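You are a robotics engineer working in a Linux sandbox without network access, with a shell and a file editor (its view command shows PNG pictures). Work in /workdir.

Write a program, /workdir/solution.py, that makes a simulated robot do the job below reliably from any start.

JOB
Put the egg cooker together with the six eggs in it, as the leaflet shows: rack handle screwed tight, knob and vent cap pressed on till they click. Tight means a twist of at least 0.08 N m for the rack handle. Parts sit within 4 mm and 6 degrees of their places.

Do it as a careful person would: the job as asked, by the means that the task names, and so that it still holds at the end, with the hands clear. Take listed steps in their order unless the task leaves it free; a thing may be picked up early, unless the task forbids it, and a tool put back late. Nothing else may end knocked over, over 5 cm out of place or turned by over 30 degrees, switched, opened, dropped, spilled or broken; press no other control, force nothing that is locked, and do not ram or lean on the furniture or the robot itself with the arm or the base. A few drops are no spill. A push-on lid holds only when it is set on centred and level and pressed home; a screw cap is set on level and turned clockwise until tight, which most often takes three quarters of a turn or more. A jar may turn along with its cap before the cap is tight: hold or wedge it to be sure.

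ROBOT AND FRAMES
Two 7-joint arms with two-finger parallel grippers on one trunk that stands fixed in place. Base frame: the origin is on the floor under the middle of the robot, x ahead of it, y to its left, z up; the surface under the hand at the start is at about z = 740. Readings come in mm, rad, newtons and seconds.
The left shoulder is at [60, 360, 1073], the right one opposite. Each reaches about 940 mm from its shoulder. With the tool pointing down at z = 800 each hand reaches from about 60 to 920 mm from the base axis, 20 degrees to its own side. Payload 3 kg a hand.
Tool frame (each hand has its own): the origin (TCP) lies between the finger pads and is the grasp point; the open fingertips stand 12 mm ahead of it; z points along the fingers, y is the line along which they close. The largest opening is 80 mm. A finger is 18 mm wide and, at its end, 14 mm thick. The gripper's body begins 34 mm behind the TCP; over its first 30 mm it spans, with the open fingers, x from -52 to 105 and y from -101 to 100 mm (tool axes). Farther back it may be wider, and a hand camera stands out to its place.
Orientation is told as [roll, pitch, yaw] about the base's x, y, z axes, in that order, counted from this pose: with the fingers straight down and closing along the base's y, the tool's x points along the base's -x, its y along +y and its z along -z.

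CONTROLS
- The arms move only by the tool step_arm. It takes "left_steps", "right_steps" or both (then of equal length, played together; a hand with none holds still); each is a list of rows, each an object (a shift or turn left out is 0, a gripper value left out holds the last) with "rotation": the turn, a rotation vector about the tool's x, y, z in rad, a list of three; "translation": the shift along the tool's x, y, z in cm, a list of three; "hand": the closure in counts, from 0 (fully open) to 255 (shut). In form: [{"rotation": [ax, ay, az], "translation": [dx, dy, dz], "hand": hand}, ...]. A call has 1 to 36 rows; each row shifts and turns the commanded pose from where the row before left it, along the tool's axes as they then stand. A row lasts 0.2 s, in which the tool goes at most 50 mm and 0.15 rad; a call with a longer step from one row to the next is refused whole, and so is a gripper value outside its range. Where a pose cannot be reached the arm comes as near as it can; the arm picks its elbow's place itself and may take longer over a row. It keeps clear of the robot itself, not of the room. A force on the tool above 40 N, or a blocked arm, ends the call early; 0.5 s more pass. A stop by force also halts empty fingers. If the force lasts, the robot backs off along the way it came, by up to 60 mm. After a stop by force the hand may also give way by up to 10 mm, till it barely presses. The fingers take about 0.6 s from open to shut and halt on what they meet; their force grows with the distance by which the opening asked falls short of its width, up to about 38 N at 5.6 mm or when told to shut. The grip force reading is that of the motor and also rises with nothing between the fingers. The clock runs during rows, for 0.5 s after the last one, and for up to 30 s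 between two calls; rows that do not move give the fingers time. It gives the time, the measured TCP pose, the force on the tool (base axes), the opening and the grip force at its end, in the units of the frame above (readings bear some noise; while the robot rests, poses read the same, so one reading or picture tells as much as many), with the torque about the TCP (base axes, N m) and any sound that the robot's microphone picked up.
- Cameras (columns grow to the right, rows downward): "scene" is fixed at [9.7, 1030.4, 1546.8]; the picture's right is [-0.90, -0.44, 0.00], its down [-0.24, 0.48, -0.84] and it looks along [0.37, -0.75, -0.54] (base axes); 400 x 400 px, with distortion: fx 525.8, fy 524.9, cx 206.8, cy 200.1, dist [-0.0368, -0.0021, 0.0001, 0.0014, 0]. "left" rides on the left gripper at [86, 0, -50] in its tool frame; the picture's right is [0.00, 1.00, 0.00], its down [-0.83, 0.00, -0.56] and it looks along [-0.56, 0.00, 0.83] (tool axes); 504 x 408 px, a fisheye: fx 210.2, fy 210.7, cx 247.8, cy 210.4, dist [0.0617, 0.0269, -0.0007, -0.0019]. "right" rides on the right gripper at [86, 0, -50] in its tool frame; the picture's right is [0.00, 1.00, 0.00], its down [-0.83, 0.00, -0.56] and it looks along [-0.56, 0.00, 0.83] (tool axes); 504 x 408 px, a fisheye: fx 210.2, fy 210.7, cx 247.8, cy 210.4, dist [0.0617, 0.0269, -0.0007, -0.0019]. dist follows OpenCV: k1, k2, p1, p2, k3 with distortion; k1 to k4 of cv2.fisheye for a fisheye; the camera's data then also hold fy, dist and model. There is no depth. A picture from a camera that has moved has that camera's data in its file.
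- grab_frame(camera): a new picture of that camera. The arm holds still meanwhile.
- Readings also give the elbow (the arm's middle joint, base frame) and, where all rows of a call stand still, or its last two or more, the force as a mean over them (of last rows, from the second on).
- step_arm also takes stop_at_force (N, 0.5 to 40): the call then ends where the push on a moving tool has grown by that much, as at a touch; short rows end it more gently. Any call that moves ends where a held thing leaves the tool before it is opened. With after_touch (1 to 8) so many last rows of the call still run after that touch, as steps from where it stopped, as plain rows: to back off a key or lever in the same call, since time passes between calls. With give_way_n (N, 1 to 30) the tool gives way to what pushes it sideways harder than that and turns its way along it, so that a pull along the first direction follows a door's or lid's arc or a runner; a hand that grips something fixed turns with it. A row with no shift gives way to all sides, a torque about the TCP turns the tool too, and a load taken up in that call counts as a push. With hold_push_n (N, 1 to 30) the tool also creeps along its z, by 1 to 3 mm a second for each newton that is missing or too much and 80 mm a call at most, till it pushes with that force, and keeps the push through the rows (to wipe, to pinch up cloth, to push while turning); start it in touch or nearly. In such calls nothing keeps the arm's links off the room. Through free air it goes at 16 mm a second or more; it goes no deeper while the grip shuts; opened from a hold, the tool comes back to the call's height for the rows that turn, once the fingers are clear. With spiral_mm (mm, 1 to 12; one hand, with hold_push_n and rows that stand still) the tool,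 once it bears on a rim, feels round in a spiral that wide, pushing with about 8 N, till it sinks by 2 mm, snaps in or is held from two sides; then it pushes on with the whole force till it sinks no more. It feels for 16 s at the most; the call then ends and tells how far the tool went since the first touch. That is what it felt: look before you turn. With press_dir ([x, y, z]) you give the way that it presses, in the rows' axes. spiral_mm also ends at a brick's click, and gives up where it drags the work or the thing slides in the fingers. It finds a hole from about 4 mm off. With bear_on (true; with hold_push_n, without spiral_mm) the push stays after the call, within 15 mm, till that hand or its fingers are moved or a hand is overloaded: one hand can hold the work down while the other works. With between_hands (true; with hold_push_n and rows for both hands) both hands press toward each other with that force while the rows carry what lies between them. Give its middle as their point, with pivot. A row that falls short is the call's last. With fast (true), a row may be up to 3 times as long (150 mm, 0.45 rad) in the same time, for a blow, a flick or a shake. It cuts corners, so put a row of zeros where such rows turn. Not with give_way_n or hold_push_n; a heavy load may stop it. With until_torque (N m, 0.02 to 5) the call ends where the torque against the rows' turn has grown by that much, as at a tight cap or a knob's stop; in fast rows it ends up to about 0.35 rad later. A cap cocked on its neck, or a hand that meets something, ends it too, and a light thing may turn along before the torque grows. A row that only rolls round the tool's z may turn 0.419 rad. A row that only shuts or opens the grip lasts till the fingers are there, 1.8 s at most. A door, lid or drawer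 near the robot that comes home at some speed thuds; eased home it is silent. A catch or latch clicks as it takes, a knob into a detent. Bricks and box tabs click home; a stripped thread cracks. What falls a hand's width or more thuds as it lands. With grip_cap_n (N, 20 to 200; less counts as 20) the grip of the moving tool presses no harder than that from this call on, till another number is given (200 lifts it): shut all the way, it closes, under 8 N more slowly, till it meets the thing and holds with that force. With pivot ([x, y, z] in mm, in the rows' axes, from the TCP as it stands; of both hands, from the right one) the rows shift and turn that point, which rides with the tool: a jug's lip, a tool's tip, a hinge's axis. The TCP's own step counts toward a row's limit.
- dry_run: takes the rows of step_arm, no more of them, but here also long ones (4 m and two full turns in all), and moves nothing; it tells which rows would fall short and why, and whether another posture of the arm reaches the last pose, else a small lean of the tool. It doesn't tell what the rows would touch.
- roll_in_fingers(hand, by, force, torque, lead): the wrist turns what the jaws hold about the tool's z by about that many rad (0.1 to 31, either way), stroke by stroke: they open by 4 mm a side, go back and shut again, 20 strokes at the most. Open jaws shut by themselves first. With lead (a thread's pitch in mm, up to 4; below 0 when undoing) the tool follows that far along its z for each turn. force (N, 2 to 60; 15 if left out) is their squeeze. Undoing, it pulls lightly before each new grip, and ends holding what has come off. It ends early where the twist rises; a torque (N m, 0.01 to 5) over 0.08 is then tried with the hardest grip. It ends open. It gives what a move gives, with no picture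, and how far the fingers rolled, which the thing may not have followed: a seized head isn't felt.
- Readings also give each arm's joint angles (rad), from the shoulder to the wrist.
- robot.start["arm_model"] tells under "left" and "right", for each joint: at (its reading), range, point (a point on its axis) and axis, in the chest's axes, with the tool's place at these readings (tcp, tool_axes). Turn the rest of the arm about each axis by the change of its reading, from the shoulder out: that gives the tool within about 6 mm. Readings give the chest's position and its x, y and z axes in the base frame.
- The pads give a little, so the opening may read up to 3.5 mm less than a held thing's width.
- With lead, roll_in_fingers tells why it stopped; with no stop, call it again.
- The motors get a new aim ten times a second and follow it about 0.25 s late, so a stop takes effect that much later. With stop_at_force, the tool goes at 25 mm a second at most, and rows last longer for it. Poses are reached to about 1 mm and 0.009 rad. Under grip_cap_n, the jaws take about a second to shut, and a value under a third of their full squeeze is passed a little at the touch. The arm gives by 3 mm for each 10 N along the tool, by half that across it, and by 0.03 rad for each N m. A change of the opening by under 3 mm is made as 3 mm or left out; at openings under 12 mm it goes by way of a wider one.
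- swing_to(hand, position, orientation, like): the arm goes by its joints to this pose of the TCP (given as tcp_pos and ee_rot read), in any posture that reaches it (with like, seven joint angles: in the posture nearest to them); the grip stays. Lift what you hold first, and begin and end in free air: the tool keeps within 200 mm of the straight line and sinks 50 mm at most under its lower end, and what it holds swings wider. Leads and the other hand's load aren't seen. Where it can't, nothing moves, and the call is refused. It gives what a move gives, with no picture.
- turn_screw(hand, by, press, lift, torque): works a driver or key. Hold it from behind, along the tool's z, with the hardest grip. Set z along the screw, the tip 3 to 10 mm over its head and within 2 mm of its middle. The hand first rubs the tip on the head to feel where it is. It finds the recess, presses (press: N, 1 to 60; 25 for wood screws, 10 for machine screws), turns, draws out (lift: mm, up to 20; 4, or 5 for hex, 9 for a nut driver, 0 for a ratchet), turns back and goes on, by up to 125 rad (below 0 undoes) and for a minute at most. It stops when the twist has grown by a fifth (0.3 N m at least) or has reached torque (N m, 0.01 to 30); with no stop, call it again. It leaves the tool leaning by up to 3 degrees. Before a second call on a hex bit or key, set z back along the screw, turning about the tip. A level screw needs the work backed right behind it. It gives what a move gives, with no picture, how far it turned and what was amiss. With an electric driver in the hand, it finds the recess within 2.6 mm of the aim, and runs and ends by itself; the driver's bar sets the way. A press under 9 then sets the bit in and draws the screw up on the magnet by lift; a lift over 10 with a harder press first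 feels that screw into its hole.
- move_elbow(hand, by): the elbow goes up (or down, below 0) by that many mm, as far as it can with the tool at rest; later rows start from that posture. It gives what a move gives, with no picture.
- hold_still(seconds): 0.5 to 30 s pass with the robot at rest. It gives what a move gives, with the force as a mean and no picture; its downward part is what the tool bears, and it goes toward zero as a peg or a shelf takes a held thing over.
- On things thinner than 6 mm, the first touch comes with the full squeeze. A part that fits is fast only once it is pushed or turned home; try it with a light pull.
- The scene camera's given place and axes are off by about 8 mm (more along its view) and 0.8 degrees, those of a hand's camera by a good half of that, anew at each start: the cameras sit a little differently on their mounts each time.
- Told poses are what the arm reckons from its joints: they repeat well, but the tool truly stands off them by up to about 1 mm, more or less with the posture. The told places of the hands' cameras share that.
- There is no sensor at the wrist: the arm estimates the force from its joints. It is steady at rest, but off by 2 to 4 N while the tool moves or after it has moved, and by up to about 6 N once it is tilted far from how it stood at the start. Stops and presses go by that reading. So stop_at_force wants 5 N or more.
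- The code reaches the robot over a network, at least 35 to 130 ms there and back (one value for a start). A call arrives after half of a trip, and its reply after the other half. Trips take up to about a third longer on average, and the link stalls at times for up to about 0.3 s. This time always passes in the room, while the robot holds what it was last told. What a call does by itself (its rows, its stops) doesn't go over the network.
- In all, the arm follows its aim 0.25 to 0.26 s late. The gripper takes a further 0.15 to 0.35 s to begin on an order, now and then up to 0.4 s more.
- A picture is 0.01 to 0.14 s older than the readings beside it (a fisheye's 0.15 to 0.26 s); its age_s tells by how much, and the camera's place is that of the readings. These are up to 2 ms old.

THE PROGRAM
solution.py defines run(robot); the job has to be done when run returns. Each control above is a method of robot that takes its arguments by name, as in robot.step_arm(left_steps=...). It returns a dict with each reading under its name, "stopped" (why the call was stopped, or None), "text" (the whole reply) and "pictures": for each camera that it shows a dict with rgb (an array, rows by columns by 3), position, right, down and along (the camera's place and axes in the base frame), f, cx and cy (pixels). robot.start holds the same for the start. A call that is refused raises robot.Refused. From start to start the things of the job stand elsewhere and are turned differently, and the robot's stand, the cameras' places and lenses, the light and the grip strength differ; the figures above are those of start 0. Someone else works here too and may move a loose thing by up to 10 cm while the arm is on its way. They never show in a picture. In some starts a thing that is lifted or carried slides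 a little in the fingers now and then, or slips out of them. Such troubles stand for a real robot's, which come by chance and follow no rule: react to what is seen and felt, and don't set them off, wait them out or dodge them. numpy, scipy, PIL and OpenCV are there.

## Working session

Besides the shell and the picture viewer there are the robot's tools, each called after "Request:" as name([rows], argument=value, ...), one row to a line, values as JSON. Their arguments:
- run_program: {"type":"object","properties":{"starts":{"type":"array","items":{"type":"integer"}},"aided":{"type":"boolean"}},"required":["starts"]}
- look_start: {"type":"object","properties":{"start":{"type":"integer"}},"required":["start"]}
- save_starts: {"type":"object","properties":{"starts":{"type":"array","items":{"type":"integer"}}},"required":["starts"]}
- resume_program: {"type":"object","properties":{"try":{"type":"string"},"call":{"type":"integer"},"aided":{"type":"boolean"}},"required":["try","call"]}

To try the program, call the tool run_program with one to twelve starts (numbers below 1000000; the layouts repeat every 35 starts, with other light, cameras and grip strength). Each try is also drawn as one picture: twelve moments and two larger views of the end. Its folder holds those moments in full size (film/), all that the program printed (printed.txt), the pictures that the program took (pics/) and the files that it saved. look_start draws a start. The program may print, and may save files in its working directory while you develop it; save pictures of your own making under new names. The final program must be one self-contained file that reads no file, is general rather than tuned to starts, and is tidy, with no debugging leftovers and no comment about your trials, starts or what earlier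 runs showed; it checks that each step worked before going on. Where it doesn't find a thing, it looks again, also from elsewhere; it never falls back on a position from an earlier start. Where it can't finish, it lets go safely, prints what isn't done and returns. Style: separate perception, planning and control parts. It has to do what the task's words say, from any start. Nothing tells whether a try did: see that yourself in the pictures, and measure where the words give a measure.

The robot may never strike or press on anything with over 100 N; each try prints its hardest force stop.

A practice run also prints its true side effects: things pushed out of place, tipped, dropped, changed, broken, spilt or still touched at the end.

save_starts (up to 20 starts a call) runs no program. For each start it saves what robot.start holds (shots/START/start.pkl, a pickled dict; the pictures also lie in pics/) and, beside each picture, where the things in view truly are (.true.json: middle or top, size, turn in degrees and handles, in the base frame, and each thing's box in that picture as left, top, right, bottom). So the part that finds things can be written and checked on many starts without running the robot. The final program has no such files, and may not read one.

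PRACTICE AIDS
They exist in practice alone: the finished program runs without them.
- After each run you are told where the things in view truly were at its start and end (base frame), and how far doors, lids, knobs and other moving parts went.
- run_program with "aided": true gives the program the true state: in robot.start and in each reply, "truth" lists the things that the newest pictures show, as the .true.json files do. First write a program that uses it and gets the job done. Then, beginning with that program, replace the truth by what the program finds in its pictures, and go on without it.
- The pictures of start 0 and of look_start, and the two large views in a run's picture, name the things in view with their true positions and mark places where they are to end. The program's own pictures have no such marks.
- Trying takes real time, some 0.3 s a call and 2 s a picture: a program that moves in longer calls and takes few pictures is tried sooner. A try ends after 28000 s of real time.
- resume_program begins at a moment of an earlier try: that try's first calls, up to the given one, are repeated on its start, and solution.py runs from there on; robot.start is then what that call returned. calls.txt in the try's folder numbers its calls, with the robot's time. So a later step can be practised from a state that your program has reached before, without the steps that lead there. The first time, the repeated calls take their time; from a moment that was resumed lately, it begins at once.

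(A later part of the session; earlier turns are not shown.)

View /workdir/runs/027_start127/film.png

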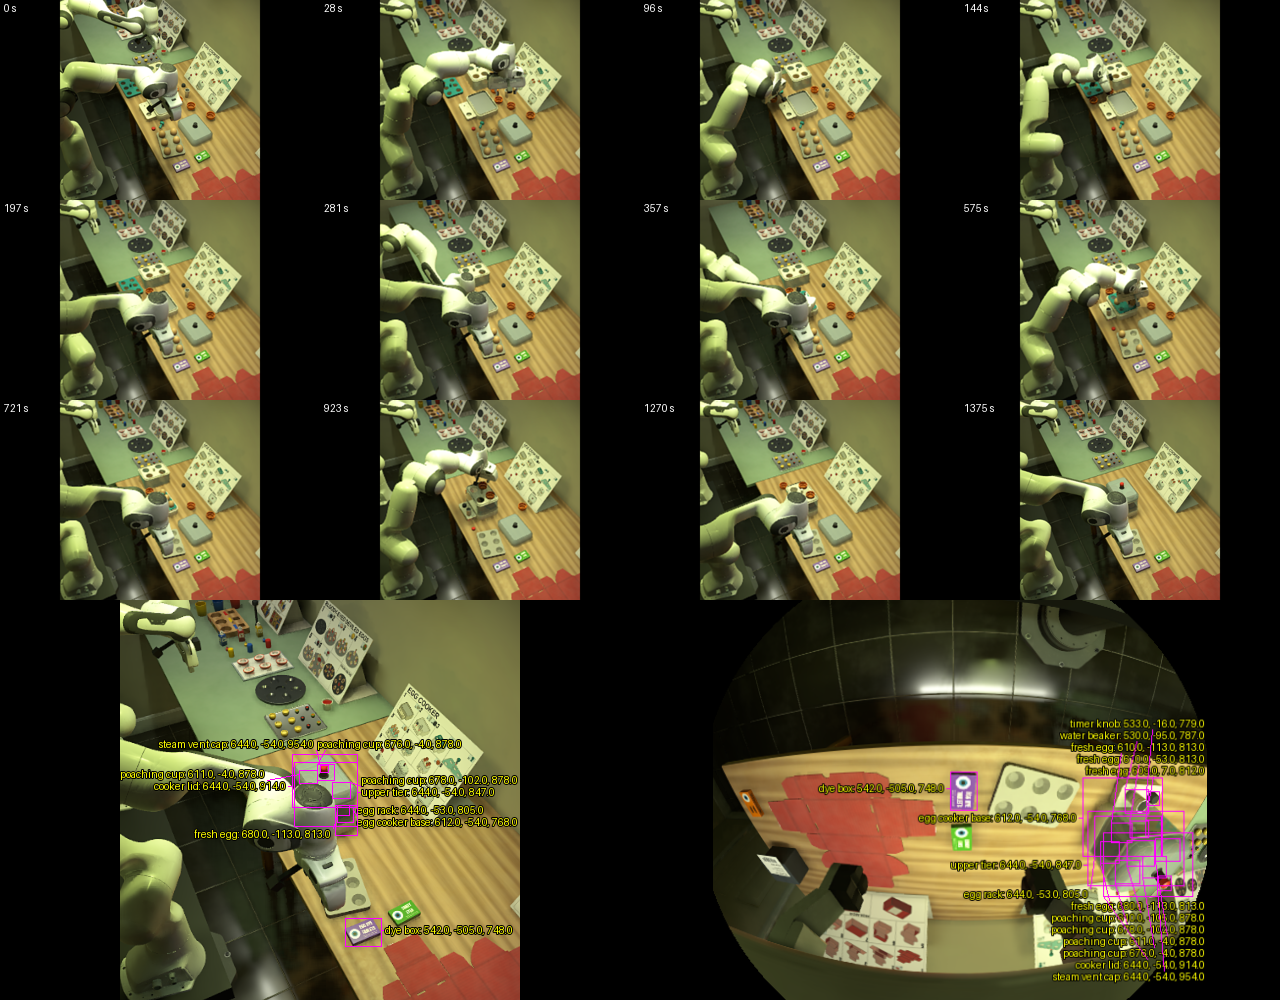

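```bash
cd /workdir; sed -n 540,560p runs/027_start127/log.txt | cut -c1-420; sed -n 644,690p runs/027_start127/log.txt | cut -c1-200; sed -n 355,357p runs/027_start127/calls.txt | cut -c1-600; grep -l "blocked\|leant" runs/02*/log.txt
```

```text
> plan poaching cup SHIFT right 16.9 [(18.0, array([ 873., -185.,  773.]), 40, 183), (18.0, array([604., 180., 772.]), 40, 183)]
#354 step l 20  t962.4 [399.0, 520.0, 1081.6] [0.2, 0.0, 0.0] F [0.0, -1.0, 0.0] w 62.2 g 0.0  
#355 step r 30  t968.7 [877.8, -185.2, 853.9] [-0.3, 41.0, -177.6] F [2.0, 2.4, -0.2] w 66.8 g 0.1 stopped in row 29 (right hand): the arm was blocked (forearm on something outside); the commanded pose is now the measured one [('the right forearm leant on something, up to 41 N', ''), ('stops so far', 1)]
> TROUBLE stopped in row 29 (right hand): the arm was blocked (forearm on something outside); the commanded pose is now the measured one
#356 step r 10  t971.2 [877.9, -185.0, 1017.5] [-0.3, 40.8, -177.6] F [0.4, 0.9, -0.4] w 66.8 g 0.0  [('the right forearm leant on something, up to 10 N', ''), ('stops so far', 1)]
#357 step r 30  t978.0 [804.3, -135.8, 952.0] [-0.2, 5.7, -34.0] F [-1.0, 2.4, -1.3] w 79.8 g 0.1  [('stops so far', 1)]
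#358 shot 88 right 
#359 step r 13  t981.2 [829.9, -260.8, 950.9] [-0.1, 5.8, 58.1] F [-0.8, 1.1, -1.3] w 79.8 g 0.0  [('stops so far', 1)]
#360 shot 89 right 
>   locate upper tier 0.43 [2.7 3.9 0. ] [-0.   0.   0.8]
>   locate lid 0.62 [0.3 0.1 0. ] [0. 0. 0.]
>   locate poaching cup 0.57 [ 0.1 -0.2  0. ] [-0.  -0.  -0.1]
> plan poaching cup SHIFT right 18.5 [(18.0, array([ 877., -185.,  769.]), 40, 183), (18.0, array([607., 180., 768.]), 40, 183)]
#361 step r 23  t990.4 [881.8, -184.3, 854.0] [-1.0, 40.6, -178.2] F [0.4, 2.0, 0.2] w 68.6 g 0.1 stopped in row 22 (right hand): the arm was blocked (forearm on something outside); the commanded pose is now the measured one [('the right forearm leant on something, up to 57 N', ''), ('hardest press of base, trunk or arm so far', '55 N'), ('stops so far', 2)]
> TROUBLE stopped in row 22 (right hand): the arm was blocked (forearm on something outside); the commanded pose is now the measured one
#362 step r 10  t993.0 [881.4, -184.1, 1018.1] [-1.0, 40.4, -178.2] F [1.1, 1.5, 0.4] w 68.6 g 0.1  [('the right forearm leant on something, up to 11 N', ''), ('hardest press of base, trunk or arm so far', '55 N'), ('stops so far', 2)]
#363 step r 30  t999.7 [807.8, -134.6, 951.8] [0.2, 5.7, -33.7] F [-0.9, 0.6, -1.2] w 79.6 g 0.1  [('hardest press of base, trunk or arm so far', '55 N'), ('stops so far', 2)]
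#364 shot 90 right 
#365 step r 13  t1003.0 [834.6, -260.2, 951.8] [0.1, 5.9, 58.0] F [-0.3, 2.7, -0.6] w 79.6 g 0.0  [('hardest press of base, trunk or arm so far', '55 N'), ('stops so far', 2)]
#366 shot 91 right 
>   locate upper tier 0.5 [0.  0.4 0. ] [ 0.   0.  -0.1]
> plan poaching cup SHIFT right 18.5 [(18.0, array([ 876., -185.,  769.]), 40, 182), (18.0, array([607., 180., 768.]), 40, 182)]
#420 step r 22  t1166.9 [877.2, -185.5, 845.1] [0.1, 39.7, -177.8] F [0.2, 1.6, -0.8] w 67.8 g 0.0 stopped in row 20 (right hand): the arm was blocked (forearm on something outside); the commanded pos
> TROUBLE stopped in row 20 (right hand): the arm was blocked (forearm on something outside); the commanded pose is now the measured one
#421 step r 10  t1169.5 [876.0, -184.9, 1020.3] [0.1, 39.7, -177.9] F [0.9, 1.0, 1.7] w 67.8 g 0.0  [('hardest press of base, trunk or arm so far', '55 N'), ('stops so far', 8)]
#422 step r 30  t1176.2 [803.0, -135.5, 950.7] [-0.2, 5.6, -33.6] F [-0.3, 2.0, -1.7] w 79.8 g 0.1  [('hardest press of base, trunk or arm so far', '55 N'), ('stops so far', 8)]
#423 shot 112 right 
#424 step r 13  t1179.5 [830.3, -261.8, 951.6] [0.3, 5.4, 57.7] F [-0.2, 1.9, -2.2] w 79.8 g 0.2  [('hardest press of base, trunk or arm so far', '55 N'), ('stops so far', 8)]
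#425 shot 113 right 
>   locate upper tier 0.41 [-0.1  0.2  0. ] [-0.   0.   0.1]
>   locate lid 0.64 [ 0.2 -0.8  0. ] [0. 0. 0.]
>   locate poaching cup 0.53 [ 0.1 -0.5  0. ] [-0.  -0.  -0.1]
#426 step r 14  t1183.3 [399.4, -520.2, 1079.8] [-0.1, 0.0, 0.0] F [-0.5, 1.1, -0.8] w 79.8 g 0.1  [('hardest press of base, trunk or arm so far', '55 N'), ('stops so far', 8)]
#427 step l 5  t1184.9 [410.0, 360.0, 1009.1] [0.1, 14.7, 0.0] F [0.6, 0.5, 0.9] w 79.2 g 0.2  [('hardest press of base, trunk or arm so far', '55 N'), ('stops so far', 8)]
#428 shot 114 left 
#429 step l 11  t1187.8 [665.2, 294.9, 1053.3] [-0.4, 14.9, -69.9] F [-1.7, 0.2, -0.4] w 79.2 g 0.0  [('hardest press of base, trunk or arm so far', '55 N'), ('stops so far', 8)]
#430 shot 115 left 
#431 step l 9  t1190.3 [685.3, 126.2, 1063.4] [0.4, 7.9, -10.1] F [-0.8, 0.4, 0.4] w 79.2 g 0.1  [('hardest press of base, trunk or arm so far', '55 N'), ('stops so far', 8)]
#432 shot 116 left 
#433 step l 20  t1195.0 [434.7, 211.3, 1060.9] [0.2, 10.0, -149.9] F [0.9, 1.1, -0.7] w 79.2 g 0.0  [('hardest press of base, trunk or arm so far', '55 N'), ('stops so far', 8)]
#434 shot 117 left 
#435 step l 26  t1200.9 [393.5, 135.9, 1009.0] [0.3, 15.3, 40.2] F [0.9, 1.2, 0.5] w 79.2 g 0.0  [('hardest press of base, trunk or arm so far', '55 N'), ('stops so far', 8)]
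#436 shot 118 left 
#437 step l 10  t1203.6 [400.8, 520.3, 1079.2] [-0.2, -0.2, 0.0] F [0.4, -0.2, 1.2] w 79.2 g 0.0  [('hardest press of base, trunk or arm so far', '55 N'), ('stops so far', 8)]
#438 step r 5  t1205.2 [410.2, -359.1, 1009.4] [-0.1, 14.9, 0.2] F [-0.6, -0.6, -2.5] w 79.8 g 0.1  [('hardest press of base, trunk or arm so far', '55 N'), ('stops so far', 8)]
#439 shot 119 right 
#440 step r 11  t1208.1 [664.5, -295.9, 1054.5] [0.0, 15.1, 69.9] F [-0.7, 0.5, -0.1] w 79.8 g 0.0  [('hardest press of base, trunk or arm so far', '55 N'), ('stops so far', 8)]
#441 shot 120 right 
#442 step r 9  t1210.6 [687.2, -126.4, 1064.1] [0.2, 8.1, 10.1] F [-0.8, -0.5, -2.3] w 79.8 g 0.0  [('hardest press of base, trunk or arm so far', '55 N'), ('stops so far', 8)]
#443 shot 121 right 
#444 step r 20  t1215.3 [434.8, -211.4, 1060.2] [0.1, 10.1, 149.9] F [0.8, 0.5, -0.9] w 79.8 g 0.1  [('hardest press of base, trunk or arm so far', '55 N'), ('stops so far', 8)]
#445 shot 122 right 
#446 step r 26  t1221.2 [393.0, -135.6, 1009.7] [0.4, 14.8, -39.8] F [0.1, 1.2, -2.2] w 79.8 g 0.0  [('hardest press of base, trunk or arm so far', '55 N'), ('stops so far', 8)]
#447 shot 123 right 
>   locate upper tier 0.55 [-1.   0.2  0. ] [ 0.  -0.  -0.2]
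>   locate lid 0.6 [0.8 0.1 0. ] [0.  0.  0.1]
>   locate vent cap 0.86 [0.1 0.7 0. ] [ 0.  0. -0.]
>   locate poaching cup 0.53 [-1.1  1.3  0. ] [-0. -0. -0.]
> plan poaching cup SHIFT right 18.6 [(18.0, array([ 875., -184.,  769.]), 40, 182), (18.0, array([607., 180., 768.]), 40, 182)]
#448 step r 36  t1234.2 [874.2, -184.4, 838.9] [0.2, 39.7, -177.7] F [-0.2, 0.2, -0.7] w 67.9 g 0.0  [('hardest press of base, trunk or arm so far', '55 N'), ('stops so far', 8)]
#449 step r 3  t1235.4 [874.2, -184.9, 795.3] [0.3, 39.7, -177.7] F [2.2, 1.1, 0.2] w 67.9 g 0.2  [('hardest press of base, trunk or arm so far', '55 N'), ('stops so far', 8)]
#450 step r 2  t1236.3 [875.4, -184.6, 797.5] [-0.3, 40.0, -178.1] F [1.9, 1.0, -0.3] w 67.9 g 0.2  [('hardest press of base, trunk or arm so far', '55 N'), ('stops so far', 8)]
#451 shot 124 right 
>   locate poaching cup 0.55 [ 1.7 -0.5  0.3] [-0.  -0.  -0.7]
#452 step r 2  t1237.4 [876.9, -184.1, 794.0] [-0.3, 40.0, -177.6] F [1.7, 0.8, -1.1] w 67.9 g 0.1  [('hardest press of base, trunk or arm so far', '55 N'), ('stops so far', 8)]
#453 step r 6 {'stop_at_force': 8} t1239.1 [877.4, -185.3, 770.0] [0.3, 40.0, -177.6] F [1.1, 0.6, 0.3] w 67.9 g 0.0  [('hardest press of base, trunk or arm so far', '55 N'), ('stops so far', 8)]
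#454 step r 1 {'grip_cap_n': 20} t1240.5 [877.3, -185.2, 770.1] [0.3, 40.0, -177.6] F [1.0, 0.7, 0.3] w 55.2 g 17.4  [('hardest press of base, trunk or arm so far', '55 N'), ('stops so far', 8)]
#455 step r 4  t1241.9 [877.4, -185.4, 784.0] [0.3, 40.0, -177.6] F [1.5, 0.7, -0.5] w 55.2 g 17.8  [('hardest press of base, trunk or arm so far', '55 N'), ('stops so far', 8)]
355 968.7 s step_arm
356 971.2 s step_arm
357 978.0 s step_arm
runs/022_start76/log.txt
runs/025_start111/log.txt
runs/027_start127/log.txt
```

```bash
cd /workdir && ls && wc -l src/* && cat src/g_ctl.py
```

```text
dev
pics
runs
shots
solution.py
src
start0
v
    20 src/a_head.py
   328 src/b_geom.py
    83 src/c_parts.py
   159 src/d_see.py
    49 src/d_see2.py
   331 src/d_see3.py
   170 src/d_see4.py
   116 src/e_kin.py
   430 src/f_plan.py
   169 src/f_plan2.py
   154 src/g_ctl.py
   532 src/h_job.py
  2541 total


# =============================================================================
# Control
# =============================================================================

class Trouble(Exception):
    """A step went otherwise than planned; the job looks again and tries anew."""

    def __init__(self, message, place=None):
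        super().__init__(message)
        self.place = place  # where to look, if not at the hand


class Shift(Trouble):
    """A part was seen a little off its known place; it is enough to plan anew."""


class DeadEnd(Trouble):
    """The part whose turn it is can't be found or can't be got at."""


class Arm:
    """Moves one arm and keeps its newest readings."""

    FULL_OPENING = 80.2

    def __init__(self, robot, side):
        self.robot, self.side = robot, side
        self.kinematics = Kinematics(side, robot.start)
        self.mount = Mount()
        self.reply = robot.start
        self.shortfalls = 0  # how often it has failed to get somewhere since a part was last moved
        self.rest = Pose([400, 520 * self.kinematics.sign, TABLE + 340], FINGERS_DOWN)

    def _reading(self, name):
        return self.reply[f"{self.side}_{name}"]

    @property
    def pose(self):
        return Pose(self._reading("tcp_pos"),
                    Rotation.from_euler("xyz", self._reading("ee_rot")).as_matrix() @ FINGERS_DOWN)

    @property
    def opening(self):
        return self._reading("width")

    @property
    def joints(self):
        return np.array(self._reading("joint angles"))

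    def call(self, control, **arguments):
        try:
            self.reply = getattr(self.robot, control)(**arguments)
        except self.robot.Refused as refusal:
            raise Trouble(f"the {self.side} arm refused a move: {refusal}") from refusal
        return self.reply

    def play(self, rows, **options):
        """Runs rows of step_arm; tells why they were stopped, or None."""
        for first in range(0, len(rows), 36):
            stopped = self.call("step_arm", **{f"{self.side}_steps": rows[first:first + 36]}, **options)["stopped"]
            if stopped:
                return stopped
        return None

    def rows(self, start, end, stride, arc=False):
        """Rows that lead from one pose to another, with at most stride mm in each."""
        count = self.kinematics.steps_between(start, end, stride, arc)
        poses = [start] + self.kinematics.between(start, end, np.arange(1, count + 1) / count, arc)
        steps = [a.inverse() @ b for a, b in zip(poses, poses[1:])]
        return [{"translation": (step.p / 10).tolist(), "rotation": turn_vector(step.R).tolist()} for step in steps]

    def miss(self, pose):
        return np.linalg.norm(self.pose.p - pose.p)

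    def height_over(self, pose):
        return self.pose.p[2] - pose.p[2]

    def counts(self, opening):
        return int(np.clip(round(255 * (1 - opening / self.FULL_OPENING)), 0, 255))

    def move(self, pose, stride=20, **options):
        """Goes straight to the pose and comes to rest; tells why it was stopped, or None."""
        return self.play(self.rows(self.pose, pose, stride) + [{}], **options)

    def hop(self, way, end, stride, opening=None):
        """Goes up, along the way and down to the end; the fingers go to the opening as the way begins."""
        rise = self.rows(self.pose, way[0], 25) + [{}] if self.miss(way[0]) > 1 else []
        across = [row for leg in zip(way, way[1:]) for row in self.rows(*leg, stride, arc=True)]
        if opening is not None:
            across[0]["hand"] = self.counts(opening)
        fall = [{}] + self.rows(way[-1], end, 25) if way[-1].p[2] - end.p[2] > 1 else []
        stopped = self.play(rise + across + fall + [{}])
        if not stopped and 2 < self.miss(end) < 15:
            stopped = self.move(end)
        if stopped:
            raise Trouble(stopped)
        if self.miss(end) > 5:
            self.shortfalls += 1
            raise Trouble(f"the {self.side} arm fell short")

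    def feel_to(self, pose, stride, force):
        """Goes to the pose unless something is in the way; tells whether it got there."""
        for _ in range(3):
            before = self.pose
            if not self.move(pose, stride, stop_at_force=force):
                self.shortfalls += self.miss(pose) > 3
                return self.miss(pose) <= 3
            if self.miss(before) < 2:
                break
        return False

    def touch_down(self, pose):
        """Goes down slowly till it meets something, which it expects at the pose; tells how high over that it is."""
        for _ in range(2):
            self.move(pose.raised(-5), 1.5, stop_at_force=5)
            if self.height_over(pose) < 2:
                break
        return self.height_over(pose)

    def press(self, force, spiral=None):
        """Pushes straight down, feeling round for a hole first if a spiral is given; tells whether it clicked."""
        options = {"spiral_mm": spiral} if spiral else {}
        self.play([{}] * 6, hold_push_n=force, press_dir=(self.pose.R.T @ -UP).tolist(), **options)
        return any(sound in str(self.reply.get("heard")) for sound in ("snap", "click"))

    def roll(self, angle, torque):
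        """Screws what is between the fingers; tells how far they rolled and whether the torque was reached."""
        rolled = 0
        while rolled < abs(angle) - 1:
            reply = self.call("roll_in_fingers", hand=self.side, by=math.copysign(min(abs(angle) - rolled, 30), angle),
                              force=15, torque=torque, lead=math.copysign(1.0, angle))
            rolled += abs(reply["fingers rolled"])
            if reply["stopped"] or abs(reply["fingers rolled"]) < 1:
                break
        return rolled, "torque" in str(self.reply["stopped"])

    @property
    def twisted(self):
        """Whether the elbow has drifted far from where the planning takes it to be."""
        return abs(self.joints[2]) > 1.0

    def swing_to_rest(self):
        """Swings the arm by its joints, from free air, to its place of rest with the elbow up."""
        self.call("swing_to", hand=self.side, position=self.rest.p.tolist(), orientation=[0, 0, 0],
                  like=self.kinematics.solve(self.rest).tolist())

    def set_opening(self, opening, **options):
        self.play([{"hand": self.counts(opening)}], **options)

    def look(self):
        picture = self.robot.grab_frame(camera=self.side)["pictures"][self.side]
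        return View(picture, self.pose, self.opening, self.mount)
```

```bash
cd /workdir && cat src/e_kin.py && cat src/f_plan.py
```

```text
# =============================================================================
# Planning
# =============================================================================

FINGERS_DOWN = np.diag([-1.0, 1.0, -1.0])
WRIST = 207.0  # how far the wrist's middle lies behind the tool's centre


def hand_turn(yaw, pitch=0.0):
    """Tool axes for fingers that point down, lean by pitch about their closing line, and are turned by yaw."""
    return about_z(yaw) @ turn([0, pitch, 0]) @ FINGERS_DOWN


class Kinematics:
    """One arm's joints, from the model that the robot tells."""

    def __init__(self, side, start):
        model = start["arm_model"][side]
        chest = Pose(start["chest position"], np.array(start["chest axes"]).T)
        self.sign = 1 if side == "left" else -1
        self.zero = np.array(model["at"])
        self.low, self.high = np.array(model["range"]).T
        self.points = chest.to_world(model["point"])
        self.axes = unit(np.array(model["axis"]) @ chest.R.T)
        self.tool = chest @ Pose(model["tcp"], np.array(model["tool_axes"]).T)
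        self.shoulder = self.points[0]

    def forward(self, joints):
        """The tool's pose and each joint's point and axis."""
        chain, points, axes = Pose(), [], []
        for point, axis, angle in zip(self.points, self.axes, joints - self.zero):
            points.append(chain.to_world(point))
            axes.append(chain.R @ axis)
            rotation = turn(axis * angle)
            chain = chain @ Pose(point - rotation @ point, rotation)
        return chain @ self.tool, np.array(points), np.array(axes)

    def bearing(self, point):
        return math.atan2(point[1] - self.shoulder[1], point[0] - self.shoulder[0])

    def middle_yaw(self, point):
        """The tool's yaw at the point with the wrist in the middle of its range."""
        return self.bearing(point) - self.sign * math.pi / 4

    def split(self, pose):
        """The tool's lean as a rotation vector, and its yaw as the wrist has to count it."""
        lean, middle = swing_between(-UP, pose.axis), self.middle_yaw(pose.p)
        return turn_vector(lean), middle + wrap(Pose(R=lean.T @ pose.R @ FINGERS_DOWN).yaw - middle)

    def _change(self, start, end):
        """Lean and yaw at the start and their changes up to the end; a small turn is made the short way round."""
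        (lean0, yaw0), (lean1, yaw1) = self.split(start), self.split(end)
        small = start.angle_to(end) < 0.5 and np.linalg.norm(end.p - start.p) < 80
        return lean0, yaw0, lean1 - lean0, wrap(yaw1 - yaw0) if small else yaw1 - yaw0

    def between(self, start, end, shares, arc=False):
        """Poses on the way from start to end, straight or in an arc round the shoulder, as the wrist can turn."""
        lean, yaw, leaning, turning = self._change(start, end)
        places = [start.p + s * (end.p - start.p) for s in shares]
        if arc:
            sweep = self.bearing(end.p) - self.bearing(start.p)
            first, last = start.p - self.shoulder, about_z(-sweep) @ (end.p - self.shoulder)
            places = [self.shoulder + about_z(s * sweep) @ (first + s * (last - first)) for s in shares]
        return [Pose(p, turn(lean + s * leaning) @ hand_turn(yaw + s * turning)) for p, s in zip(places, shares)]

    def steps_between(self, start, end, stride, arc=False):
        """How many steps the way takes, each at most stride mm long and turning the tool by at most 0.135 rad."""
        _, _, leaning, turning = self._change(start, end)
        way = [pose.p for pose in self.between(start, end, np.linspace(0, 1, 9), arc)]
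        length = 8 * np.linalg.norm(np.diff(way, axis=0), axis=1).max()
        return math.ceil(max(length / stride, math.hypot(np.linalg.norm(leaning), turning) / 0.135, 1))

    def reach(self, pose):
        """Joint angles for a pose that the arm can come to from fingers down by leaning the hand, or None."""
        lean, yaw = self.split(pose)
        if abs(yaw - self.middle_yaw(pose.p)) > 2.75:
            return None
        count = 1 + int(np.linalg.norm(lean) / 0.45) if np.linalg.norm(lean) > 0.9 else 1
        joints = None
        for step in self.between(Pose(pose.p, hand_turn(yaw)), pose, np.arange(1, count + 1) / count):
            before, joints = joints, self.solve(step, joints)
            if joints is None or before is not None and np.abs(joints - before).max() > 0.8:
                return None
        return joints

    def solve(self, pose, seed=None):
        """Joint angles with the elbow up that reach the pose well inside their ranges, or None."""
        wrist = pose.p - WRIST * pose.axis
        own, other = wrist - self.shoulder, wrist - self.shoulder * (1, -1, 1)
        if np.linalg.norm(own) > 810 or np.linalg.norm(own[:2]) < 290 or np.linalg.norm(other) < 300:
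            return None
        if seed is None:
            bearing = self.bearing(wrist)
            seed = [-self.sign * bearing, 0.3, 0, 2.0, 0, 0.85, self.sign * (self.split(pose)[1] - bearing)]
        joints = np.array(seed, float)
        for _ in range(30):
            tool, points, axes = self.forward(joints)
            error = np.concatenate([(pose.p - tool.p) / 300, cv2.Rodrigues(pose.R @ tool.R.T)[0].ravel(),
                                    [-0.3 * joints[2]]])
            if np.linalg.norm(error[:6]) < 2e-3 and abs(joints[2]) < 0.05:
                inside = np.minimum(joints - self.low, self.high - joints)
                return joints if inside.min() > 0.1 and inside[6] > 0.25 and joints[3] > 0.56 else None
            slopes = np.vstack([np.cross(axes, tool.p - points).T / 300, axes.T, 0.3 * np.eye(7)[2]])
            step = np.linalg.solve(slopes.T @ slopes + 1e-3 * np.eye(7), slopes.T @ error)
            joints += step * min(1, 0.5 / np.abs(step).max())
        return None

    def balls(self, joints):
        """Centres and radii of balls that enclose the wrist and the forearm."""
        tool, points, axes = self.forward(joints)
        elbow, wrist = points[3], points[4]
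        centres = [tool.p - 150 * tool.axis, tool.p - WRIST * tool.axis, tool.p - 250 * tool.axis,
                   wrist - 45 * axes[5], wrist + 45 * axes[5]]
        centres += [wrist + s * (elbow - wrist) for s in (0.2, 0.4, 0.6, 0.8, 1.0)]
        return np.array(centres), np.array([58, 58, 55, 68, 68, 85, 80, 80, 80, 85])


class Terrain:
    """A map of how high things stand on the table: what is over the map can be reached from above."""

    CELL, CORNER, SIZE = 1.5, np.array([60.0, -750.0]), (800, 1000)
    MARGINS = (0, 1.5, 3, 4.5, 6, 9, 12, 18)
    CLUTTER_HEIGHT = 20.0

    def __init__(self, parts, clutter=None, widest=18):
        heights = np.full(self.SIZE, -1e3, np.float32)
        if clutter is not None:
            heights[clutter] = TABLE + self.CLUTTER_HEIGHT
        for part in parts:
            skin = part.pose.to_world(part.shape.fine_skin)
            np.maximum.at(heights.ravel(), self.cell_of(skin), skin[:, 2].astype(np.float32))
        self.heights, self.grown = heights, {}
        for margin in (m for m in self.MARGINS if m <= widest):
            disc = cv2.getStructuringElement(cv2.MORPH_ELLIPSE, (2 * round(margin / self.CELL) + 1,) * 2)
            self.grown[margin] = np.maximum(cv2.dilate(heights, disc) + margin / 2, TABLE + 2).ravel()

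    @classmethod
    def cell_of(cls, points):
        rows, columns = (np.clip(((points[..., k] - cls.CORNER[k]) / cls.CELL + 0.5).astype(int), 0, cls.SIZE[k] - 1)
                         for k in (0, 1))
        return rows * cls.SIZE[1] + columns

    @classmethod
    def distances(cls, free):
        """For each cell, how far it is to the nearest cell that isn't free."""
        return cv2.distanceTransform(free.astype(np.uint8), cv2.DIST_L2, 5).ravel() * cls.CELL

    @classmethod
    def low_cells(cls, points):
        """A map of the cells round those of the points that are low enough to meet clutter."""
        cells = np.zeros(cls.SIZE, bool)
        cells.ravel()[cls.cell_of(points[points[:, 2] < TABLE + cls.CLUTTER_HEIGHT + 3])] = True
        return ndimage.binary_dilation(cells, iterations=3)

    def clearance(self, points):
        """For each set of points, the widest margin that it keeps from everything; -1 if it touches."""
        cells, result = self.cell_of(points), np.full(len(points), -1.0)
        left = np.arange(len(points))
        for margin, heights in self.grown.items():
            left = left[(points[left, :, 2] >= heights[cells[left]]).all(1)]
            result[left] = margin
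        return result

    def lack(self, points, margin=18):
        """By how much the points have to be raised to keep the margin."""
        return (self.grown[margin][self.cell_of(points)] - points[..., 2]).max()


BODY_SKIN = np.concatenate([solid.surface(8.0) for solid in HAND_BODY])
WRIST_SKIN = Lathe([(150, -270), (150, -200), (60, -160), (60, -106)]).surface(25.0)
BALL_SKIN = unit(Lathe([(4, -9), (8, -6), (10, 0)]).surface(2.5) - 0.5 * UP)


def hand_skin(opening):
    return np.concatenate([BODY_SKIN, *(solid.surface(4.0) for solid in finger_solids(opening))])


class Grip:
    """How a shape is taken: at one of the heights on its axis, with the fingers closing across that or aslant."""

    def __init__(self, heights, depths, width, force=200, slants=(0,)):
        self.heights, self.width, self.force = heights, width, force
        self.depths = depths  # how far ahead of the tool's centre the pads may meet it
        self.slants = slants  # in degrees; at 90 it is taken by its two ends
        self.wide = width + 11  # the opening for taking it
        self.loose = self.wide if slants[0] else width + 6  # and for letting it go

    def families(self, shape):
        """Poses of the hand in the part's frame, with their firmness, in groups that are alike for the part."""
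        slants = sorted({side * slant for side in (-1, 1) for slant in self.slants})
        leans = (0,) if self.slants is BY_ENDS else range(-20, 21, 10) if shape.symmetry else range(-150, 151, 10)
        yaws = np.radians(np.arange(0, 360, 10))
        for slant, lean, height, depth in itertools.product(slants, leans, self.heights, self.depths):
            R = Rotation.from_euler("yx", (lean, slant), degrees=True).as_matrix() @ FINGERS_DOWN
            firmness = -0.15 * (depth + abs(height - self.heights[0])) - 4 * (slant != 0)
            for family in yaws[::3, None] if shape.symmetry else [yaws]:
                yield firmness, [Pose(UP * height, about_z(yaw) @ R) @ Pose(-UP * depth) for yaw in family]


GRIPS = {
    KNOB: Grip((9, 12, 6), (3, 6, 8), 29),
    BEAKER: Grip((56, 60), (0, 5), 34, force=20),
    RACK: Grip((31,), (3, 6), 15.6),
    HANDLE: Grip((37,), (0, 3, 6, 8), 27.4),
    EGG: Grip((27,), (0, 3, 6), 42.6, force=20),
    TIER: Grip((106,), (0, 4), 15.6),
    CUP: Grip((25, 28, 19), (4, 7, 9), 56, force=20),
    LID: Grip((61,), (2, 5), 23.6),
    CAP: Grip((7, 9.5, 12, 4), (5, 8), 23.4),
}
# Grips that only serve to fetch a part out of an awkward place.
BY_ENDS = (80, 85, 90, 95, 100)
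SPARE_GRIPS = {
    KNOB: [Grip((9,), (3, 6), 18, slants=BY_ENDS)],
    BEAKER: [Grip((33,), (6, 10), 66, 20, BY_ENDS)],
    HANDLE: [Grip((22,), (3, 6), 44.5, slants=BY_ENDS), Grip((12,), (0, 4), 15)],
    EGG: [Grip((28,), (0, 4), 56, 20, BY_ENDS), Grip((28,), (3,), 53, 20, (60,)), Grip((28,), (3,), 46.5, 20, (30,))],
    CUP: [Grip((16,), (17, 21), 32, 20, BY_ENDS)],
    CAP: [Grip((7.3,), (3, 6), 14.7, slants=BY_ENDS)],
}


class Stop:
    """A pose of the hand at a part, and what speaks for it."""

    def __init__(self, hand, part_pose, grip, clearance, bonus=0):
        self.hand, self.part_pose, self.clearance = hand, part_pose, clearance
        self.grip = grip  # none where the fingertips only bear on the part
        lean = math.acos(np.clip(-hand.axis[2], -1, 1))
        self.merit = 10 * (1 - math.exp(-clearance / 4)) - 3 * lean - 6 * abs(hand.R[2, 1]) + bonus

    @property
    def grasp(self):
        """The hand's pose in the part's frame."""
        return self.part_pose.inverse() @ self.hand


class Move:
    """A plan for taking a part and setting it down."""

    def __init__(self, part, arm, pick, place, merit):
        self.part, self.arm, self.pick, self.place, self.merit = part, arm, pick, place, merit
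        self.clearance = min(pick.clearance, place.clearance)
        self.seat = None  # none where the part is only moved on the table


class Planner:
    """Chooses the arm and the hand's poses for taking a part and for setting it down.

    Where a method takes arms, they come as a map from each arm to a bonus for using it.
    """

    def __init__(self, part, others, clutter):
        self.part = part
        self.terrain = Terrain(others, clutter)
        self._own, self._picks = {}, {}

    def stops(self, grasps, poses, grip, taking, firmness=0):
        """Those of the grasps, each of the part at the pose beside it, in which the hand touches nothing."""
        opening, most_lean = (grip.wide, math.radians(55)) if taking else (grip.loose, math.radians(95))
        hands = ((pose @ grasp, pose) for grasp, pose in zip(grasps, poses))
        usable = [(hand, pose) for hand, pose in hands
                  if -hand.axis[2] > math.cos(most_lean) and abs(hand.R[2, 1]) < 0.45]
        if not usable:
            return []
        skin = hand_skin(opening)
        points = np.array([hand.to_world(skin) for hand, _ in usable], np.float32)
        return [Stop(hand, pose, grip, clearance, firmness + 4 * self._in_sight(hand, pose))
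                for (hand, pose), clearance, cloud in zip(usable, self.terrain.clearance(points), points)
                if clearance > 0 and self._passes_part(cloud, pose, 1.5 if taking else 0)]

    def _in_sight(self, hand, pose):
        """Whether the camera of the hand, a little over its stop, has a free view of the part at the pose."""
        middle = pose.to_world(self.part.shape.middle)
        ray = unit(hand.raised(35).to_world(CAMERA) - middle)
        line = middle + (self.part.shape.radius + np.arange(0, 60, 6))[:, None] * ray
        return ray[2] > 0.2 and self.terrain.lack(line, 0) < -5

    def _passes_part(self, points, pose, margin):
        """Whether the points can come straight down to where they are, past the part at the pose."""
        heading = pose.yaw if self.part.shape.symmetry else math.atan2(pose.axis[1], pose.axis[0])
        centred = Pose([600, 0, TABLE + 100]) @ Pose.flat(*pose.p, heading).inverse()
        key = tuple(np.round(centred.R @ pose.axis * 40))
        if key not in self._own:
            self._own[key] = Terrain([Part(self.part.shape, centred @ pose)], widest=1.5)
        return self._own[key].lack(centred.to_world(points), margin) <= 0

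    def best(self, kinematics, stops, near=None):
        """The best of the stops that the arm reaches without touching anything, and its merit."""
        def merit(stop):
            yaw = kinematics.split(stop.hand)[1]
< truncated lines 293-305 >
... spare):
        """Stops that take the part, in groups that hold it alike; by its usual grip, or also by the spare ones."""
        shape = self.part.shape
        for grip in [GRIPS[shape], *(SPARE_GRIPS.get(shape, ()) if spare else ())]:
            if grip not in self._picks:
                self._picks[grip] = [self.stops(grasps, itertools.repeat(self.part.pose), grip, True, firmness)
                                     for firmness, grasps in grip.families(shape)]
            yield from filter(None, self._picks[grip])

    def places(self, grasp, grip, goal):
        """Stops that set the part down at the goal, turned in any way that leaves it looking the same."""
        turns = np.arange(0, 2 * math.pi - 1e-6, self.part.shape.symmetry or math.pi / 18)
        return self.stops(itertools.repeat(grasp), [goal @ Pose(R=about_z(a)) for a in turns], grip, taking=False)

    def transfer(self, arms, goal, spare=False):
        """The best move that takes the part to the goal, or None."""
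        options = []
        for picks in self.picks(spare):
            places = self.places(picks[0].grasp, picks[0].grip, goal)
            if places:
                options.append((max(s.merit for s in picks) + max(s.merit for s in places), picks, places))
        best = None
        for bound, picks, places in sorted(options, key=lambda option: -option[0]):
            for arm, bonus in arms.items():
                if best is None or bound + bonus > best.merit:
                    first, pick = self.best(arm.kinematics, picks)
                    second, place = self.best(arm.kinematics, places, pick.hand) if pick else (first, None)
                    if place and (best is None or bonus + first + second > best.merit):
                        best = Move(self.part, arm, pick, place, bonus + first + second)
        return best

    def any_picks(self, arms):
        """For each arm that can take the part in some way, the merit of its best way, the arm and the stop."""
        picks = [stop for group in self.picks(spare=True) for stop in group]
        bests = [(*self.best(arm.kinematics, picks), arm) for arm in arms]
        return sorted(((value + arms[arm], arm, stop) for value, stop, arm in bests if stop), key=lambda b: -b[0])

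    def open_spots(self, pose, table, away_from=None, count=6):
        """Open places of the table for the part at a pose on it, the best first: for each, its poses there."""
        part = Part(self.part.shape, pose)
        footprint = part.skin[::1 + len(part.shape.skin) // 500] - part.middle
        inland, bare, low = (Terrain.distances(free) for free in
                             (table, self.terrain.heights < TABLE, self.terrain.heights < TABLE + 25))
        spots = np.mgrid[280:780:15, -450:451:15, 0:1].reshape(3, -1).T
        effort = (np.linalg.norm((spots - part.middle)[:, :2], axis=1) / (4 if part.shape is EGG else 25)
                  + np.maximum(np.linalg.norm(np.abs(spots) - (0, 200, 0), axis=1) - 620, 0) / 2)
        turns = [about_z(yaw) for yaw in np.radians(range(0, 360, 30))]
        merits = []
        for R in turns:
            points = spots[:, None] + footprint @ R.T
            cells = Terrain.cell_of(points)
            merit = np.minimum(low[cells].min(1), 100) - effort
            if away_from is not None:
                merit += 2 * np.minimum(np.linalg.norm((points - away_from.middle)[..., :2], axis=2).min(1), 130)
            merits.append(np.where((inland[cells].min(1) > 15) & (bare[cells].min(1) > 12), merit, -np.inf))
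        merits, best = np.array(merits), np.max(merits, 0)
        for _ in range(count):
            index = np.argmax(best)
            if best[index] > -np.inf:
                yield [part.pose.turned(R, part.middle).shifted((spots[index] - part.middle) * (1, 1, 0))
                       for R, merit in zip(turns, merits[:, index]) if merit > best[index] - 15]
            best[np.linalg.norm(spots - spots[index], axis=1) < 70] = -np.inf

    def shifts(self, arms, table, away_from=None):
        """Moves that take the part to open places of the table, the best first.

        It is set down as it will rest there or, if the hand can't do that, as it lies now.  For one that lies on
        its side there is a move for each of several headings.
        """
        part, picks, found = self.part, self.any_picks(arms), False
        for pose in (part.shape.settled(part.pose), part.pose.raised(TABLE + 3 - part.floor)):
            for poses in self.open_spots(pose, table, away_from) if picks and not found else ():
                for group in np.array_split(poses, 4 if math.sin(pose.tilt) > 0.5 else 1):
                    for first, arm, pick in picks:
                        places = self.stops(itertools.repeat(pick.grasp), group, pick.grip, taking=False)
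                        second, place = self.best(arm.kinematics, places, pick.hand)
                        if place and place.clearance >= 4.5:
                            found = True
                            yield Move(part, arm, pick, place, first + second)
                            break

    def turn_overs(self, arms, table):
        """Moves that stand a lying part up on the table, or lay one that is upside down on its side.

        Unless a tall part is to stand, it may be let go a little short of that and tips the rest of the way.
        """
        shape = self.part.shape
        tilt = 0 if self.part.pose.tilt < 2.4 else min(shape.all_tilts, key=lambda tilt: abs(tilt - math.pi / 2))
        tips = tilt > 0 or shape.height < 2 * shape.radius
        for drop, short in itertools.product((0, 8, 18), (0, 0.2, 0.35)) if tips else ((0, 0), (8, 0)):
            pose = Pose.flat(*self.part.middle[:2], TABLE + drop) @ shape.resting(tilt + short)
            for poses in self.open_spots(pose, table, count=2):
                moves = (self.transfer(arms, pose, spare=True) for pose in poses[::3 if tilt + short else 12])
                yield from filter(None, moves)

    def drags(self, arms, table):
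        """Moves that draw the part toward the open under the tips of the shut fingers, the best first."""
        part, free = self.part, table & (self.terrain.heights < TABLE)
        room, skin, points = Terrain.distances(free) - Terrain.distances(~free), hand_skin(0), part.skin
        top = points[points[:, 2] > points[:, 2].max() - 0.5].mean(0)

        def openness(way):
            return sum(np.percentile(room[Terrain.cell_of(points + share * way)], 5) for share in (0.25, 0.5, 1))

        ways = sorted((40 * about_z(yaw)[:, 0] for yaw in np.radians(range(0, 360, 20))), key=openness, reverse=True)
        for way in (way for way in ways if openness(way) > openness(0 * way) + 10):
            hands = [Pose(top + 12 * UP, hand_turn(yaw)) for yaw in np.radians(range(0, 360, 10))]
            swept = np.array([np.concatenate([hand.to_world(skin) + share * way for share in (0, 0.5, 1)])
                              for hand in hands])
            stops = [Stop(hand, part.pose, None, clearance, 3 * abs(hand.R[:, 1] @ unit(way)))
                     for hand, clearance in zip(hands, self.terrain.clearance(swept)) if clearance > 0]
            for arm in sorted(arms, key=lambda arm: np.linalg.norm(top - arm.kinematics.shoulder)):
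                merit, start = self.best(arm.kinematics, stops)
                if start:
                    end = Stop(start.hand.shifted(way), part.pose.shifted(way), None, start.clearance)
                    yield Move(part, arm, start, end, merit)


def camera_at(place, yaw, pitch):
    """The hand's pose that puts its camera at the place."""
    R = hand_turn(yaw, pitch)
    return Pose(np.asarray(place, float) - R @ CAMERA, R)


def lookouts(kinematics, terrain, place, height):
    """Poses of the hand for two pictures of a place, from different sides and that high over the table."""
    poses = []
    for side in (-0.8, 0.8):
        yaw = kinematics.bearing(place) + side
        for back, pitch in [(back, 0.1) for back in range(80, 320, 30)] + [(30, 0.5), (-30, 0.7)]:
            pose = camera_at(place * (1, 1, 0) + UP * (TABLE + height) - about_z(yaw)[:, 0] * back, yaw, pitch)
            pose = pose.raised(max(0, 25 + terrain.lack(pose.to_world(hand_skin(80)))))
            if kinematics.reach(pose) is not None:
                poses.append(pose)
                break
    return poses


def close_ups(kinematics, terrain, part, lowest):
    """Poses of the hand for four close pictures of a part: from above, and from sides as far apart as may be."""
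    middle, reach = part.middle, part.shape.reach
    skin, options = np.concatenate([hand_skin(80), WRIST_SKIN]), []
    stances = [(0.1, 0), (0.5, 0), (0.9, 0), (0.1, 0.5), (-0.5, 0.7), (0.9, -0.3)]
    for side, (back, pitch) in itertools.product((-2, -1, 0, 1, 2), stances):
        yaw = kinematics.middle_yaw(middle) + side
        pose = camera_at(middle + (85 + reach) * (UP - back * about_z(yaw)[:, 0]), yaw, pitch)
        points = pose.to_world(skin)
        pose = pose.raised(max(0, terrain.lack(points), lowest - points[:, 2].min()))
        if kinematics.reach(pose) is not None:
            eye = pose.to_world(CAMERA)
            hidden = terrain.lack(np.linspace(middle + reach * unit(eye - middle), eye, 20), 0) > 0
            cost = hidden + np.linalg.norm(eye - middle) / 500 + abs(side) / 50 + abs(pitch) / 2
            options.append((pose, unit(eye - middle), cost))
    chosen = []
    while options and len(chosen) < 4:
        gains = [min((np.linalg.norm(ray - other) for _, other, _ in chosen), default=ray[2]) - cost
                 for _, ray, cost in options]
        chosen.append(options.pop(np.argmax(gains)))
    return sorted((pose for pose, _, _ in chosen), key=lambda pose: kinematics.split(pose)[1])


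def high_route(kinematics, start, end, skin, terrain):
    """Poses above start and above end, between which the hand's skin passes over everything in an arc."""
    shares = np.linspace(0, 1, 2 * kinematics.steps_between(start, end, 30, arc=True) + 1)
    clouds = [pose.to_world(skin) - UP * pose.p[2] for pose in kinematics.between(start, end, shares, arc=True)]
    level = 12 + max(max(terrain.lack(cloud), TABLE + Terrain.CLUTTER_HEIGHT - cloud[:, 2].min()) for cloud in clouds)
    return [pose.raised(max(0, level - pose.p[2])) for pose in (start, end)]


class LowRoute:
    """A way for a hand with a load that leads round things rather than over them, and rises only where it has to,
    so that a part that slips doesn't fall far.  The skins of hand and load are given in the tool's axes."""

    FLOOR = TABLE + Terrain.CLUTTER_HEIGHT + 10
    CELL = 10.0

    def __init__(self, kinematics, start, end, hand, load, terrain, table):
        self.kinematics, self.start, self.end, self.terrain, self.table = kinematics, start, end, terrain, table
        self.load, self.skin = load, np.concatenate([hand, load])

    def _poses(self, shares):
        return self.kinematics.between(self.start, self.end, shares)

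    def _shares(self, places):
        """How much of its turn the hand has made at each place; it turns least near the ends."""
        behind, ahead = (np.sum((places - pose.p[:2]) ** 2, -1) + 1e-6 for pose in (self.start, self.end))
        return behind / (behind + ahead)

    def _levels(self, places, R, skin, margin):
        """How high the tool has to be over each place to keep the margin."""
        points = skin @ R.T
        heights = self.terrain.grown[margin][Terrain.cell_of(places[:, None] + points[:, :2])]
        return np.maximum((heights + 3 - points[:, 2]).max(1), self.FLOOR - points[:, 2].min())

    def _risks(self, places):
        """For each place, the tool's level and what a millimetre of the way costs there."""
        levels, risks, reaches = np.zeros((3, len(places)))
        stages = np.round(self._shares(places) * 24)
        ground = cv2.erode(self.terrain.heights, np.ones((25, 25))).ravel()[Terrain.cell_of(places)].clip(TABLE)
        for stage, pose in enumerate(self._poses(np.linspace(0, 1, 25))):
            here = stages == stage
            for margin in (18, 9):
                levels[here] = self._levels(places[here], pose.R, self.skin[::7], margin)
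                excess = levels[here] + (self.load @ pose.R[2]).min() - self.FLOOR
                harm = np.tanh(excess.clip(0) / 20) + 2 * np.tanh((excess + TABLE - ground[here]).clip(0) / 20)
                risks[here] += 0.5 + (2 if margin == 9 else 0.5) * harm
            wrists = np.column_stack([places[here], levels[here]]) - WRIST * pose.axis
            reaches[here] = np.linalg.norm((wrists - self.kinematics.shoulder)[:, :2], axis=1)
        beyond = (reaches > max(720, *reaches[:2])) | (reaches < min(330, *reaches[:2]))
        near_edge = np.clip(1 - Terrain.distances(self.table)[Terrain.cell_of(places)] / 70, 0, 1)
        return levels, risks + 12 * near_edge + 100 * beyond

    def _track(self):
        """Places on the table along the cheapest way, smoothed."""
        ends = np.array([self.start.p[:2], self.end.p[:2]])
        low, high = ends.min(0) - 140, ends.max(0) + 140
        places = np.vstack([ends, np.mgrid[low[0]:high[0]:self.CELL, low[1]:high[1]:self.CELL].reshape(2, -1).T])
        levels, risks = self._risks(places)
        links = cKDTree(places).query_pairs(1.5 * self.CELL, output_type="ndarray")
        lengths = np.linalg.norm(np.diff(np.column_stack([places, levels])[links], axis=1)[:, 0], axis=1)
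        graph = csr_matrix(((lengths + 0.01) * risks[links].mean(1), links.T), shape=(len(places),) * 2)
        following, chain = csgraph.dijkstra(graph, False, 1, return_predecessors=True)[1], [0]
        while chain[-1] != 1:
            chain.append(following[chain[-1]])
        track = places[chain]
        track[1:-1] = ndimage.uniform_filter1d(track, 3, axis=0)[1:-1]
        return track

    def poses(self):
        """Poses along the way, at most 20 mm apart across the table; the first and last are over start and end."""
        track = self._track()
        shares = np.maximum.accumulate([0, *self._shares(track[1:-1]), 1])
        turning = np.diff(shares) * self.kinematics.steps_between(self.start, self.end, math.inf)
        gone = np.cumsum([0, *np.maximum(np.linalg.norm(np.diff(track, axis=0), axis=1) / 20, turning)])
        marks = np.linspace(0, gone[-1], 3 * math.ceil(gone[-1]) + 1)
        stations = np.column_stack([np.interp(marks, gone, values) for values in (*track.T, shares)])
        turns = [pose.R for pose in self._poses(stations[:, 2])]
        levels = np.concatenate([self._levels(s[None, :2], R, self.skin, 9) for s, R in zip(stations, turns)])
        levels = ndimage.maximum_filter1d(levels, 5, mode="nearest")
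        way = [Pose([*station[:2], level], R) for station, level, R in zip(stations, levels, turns)][::3]
        way[-1] = max(way[-1], self.end, key=lambda pose: pose.p[2])
        return way
```

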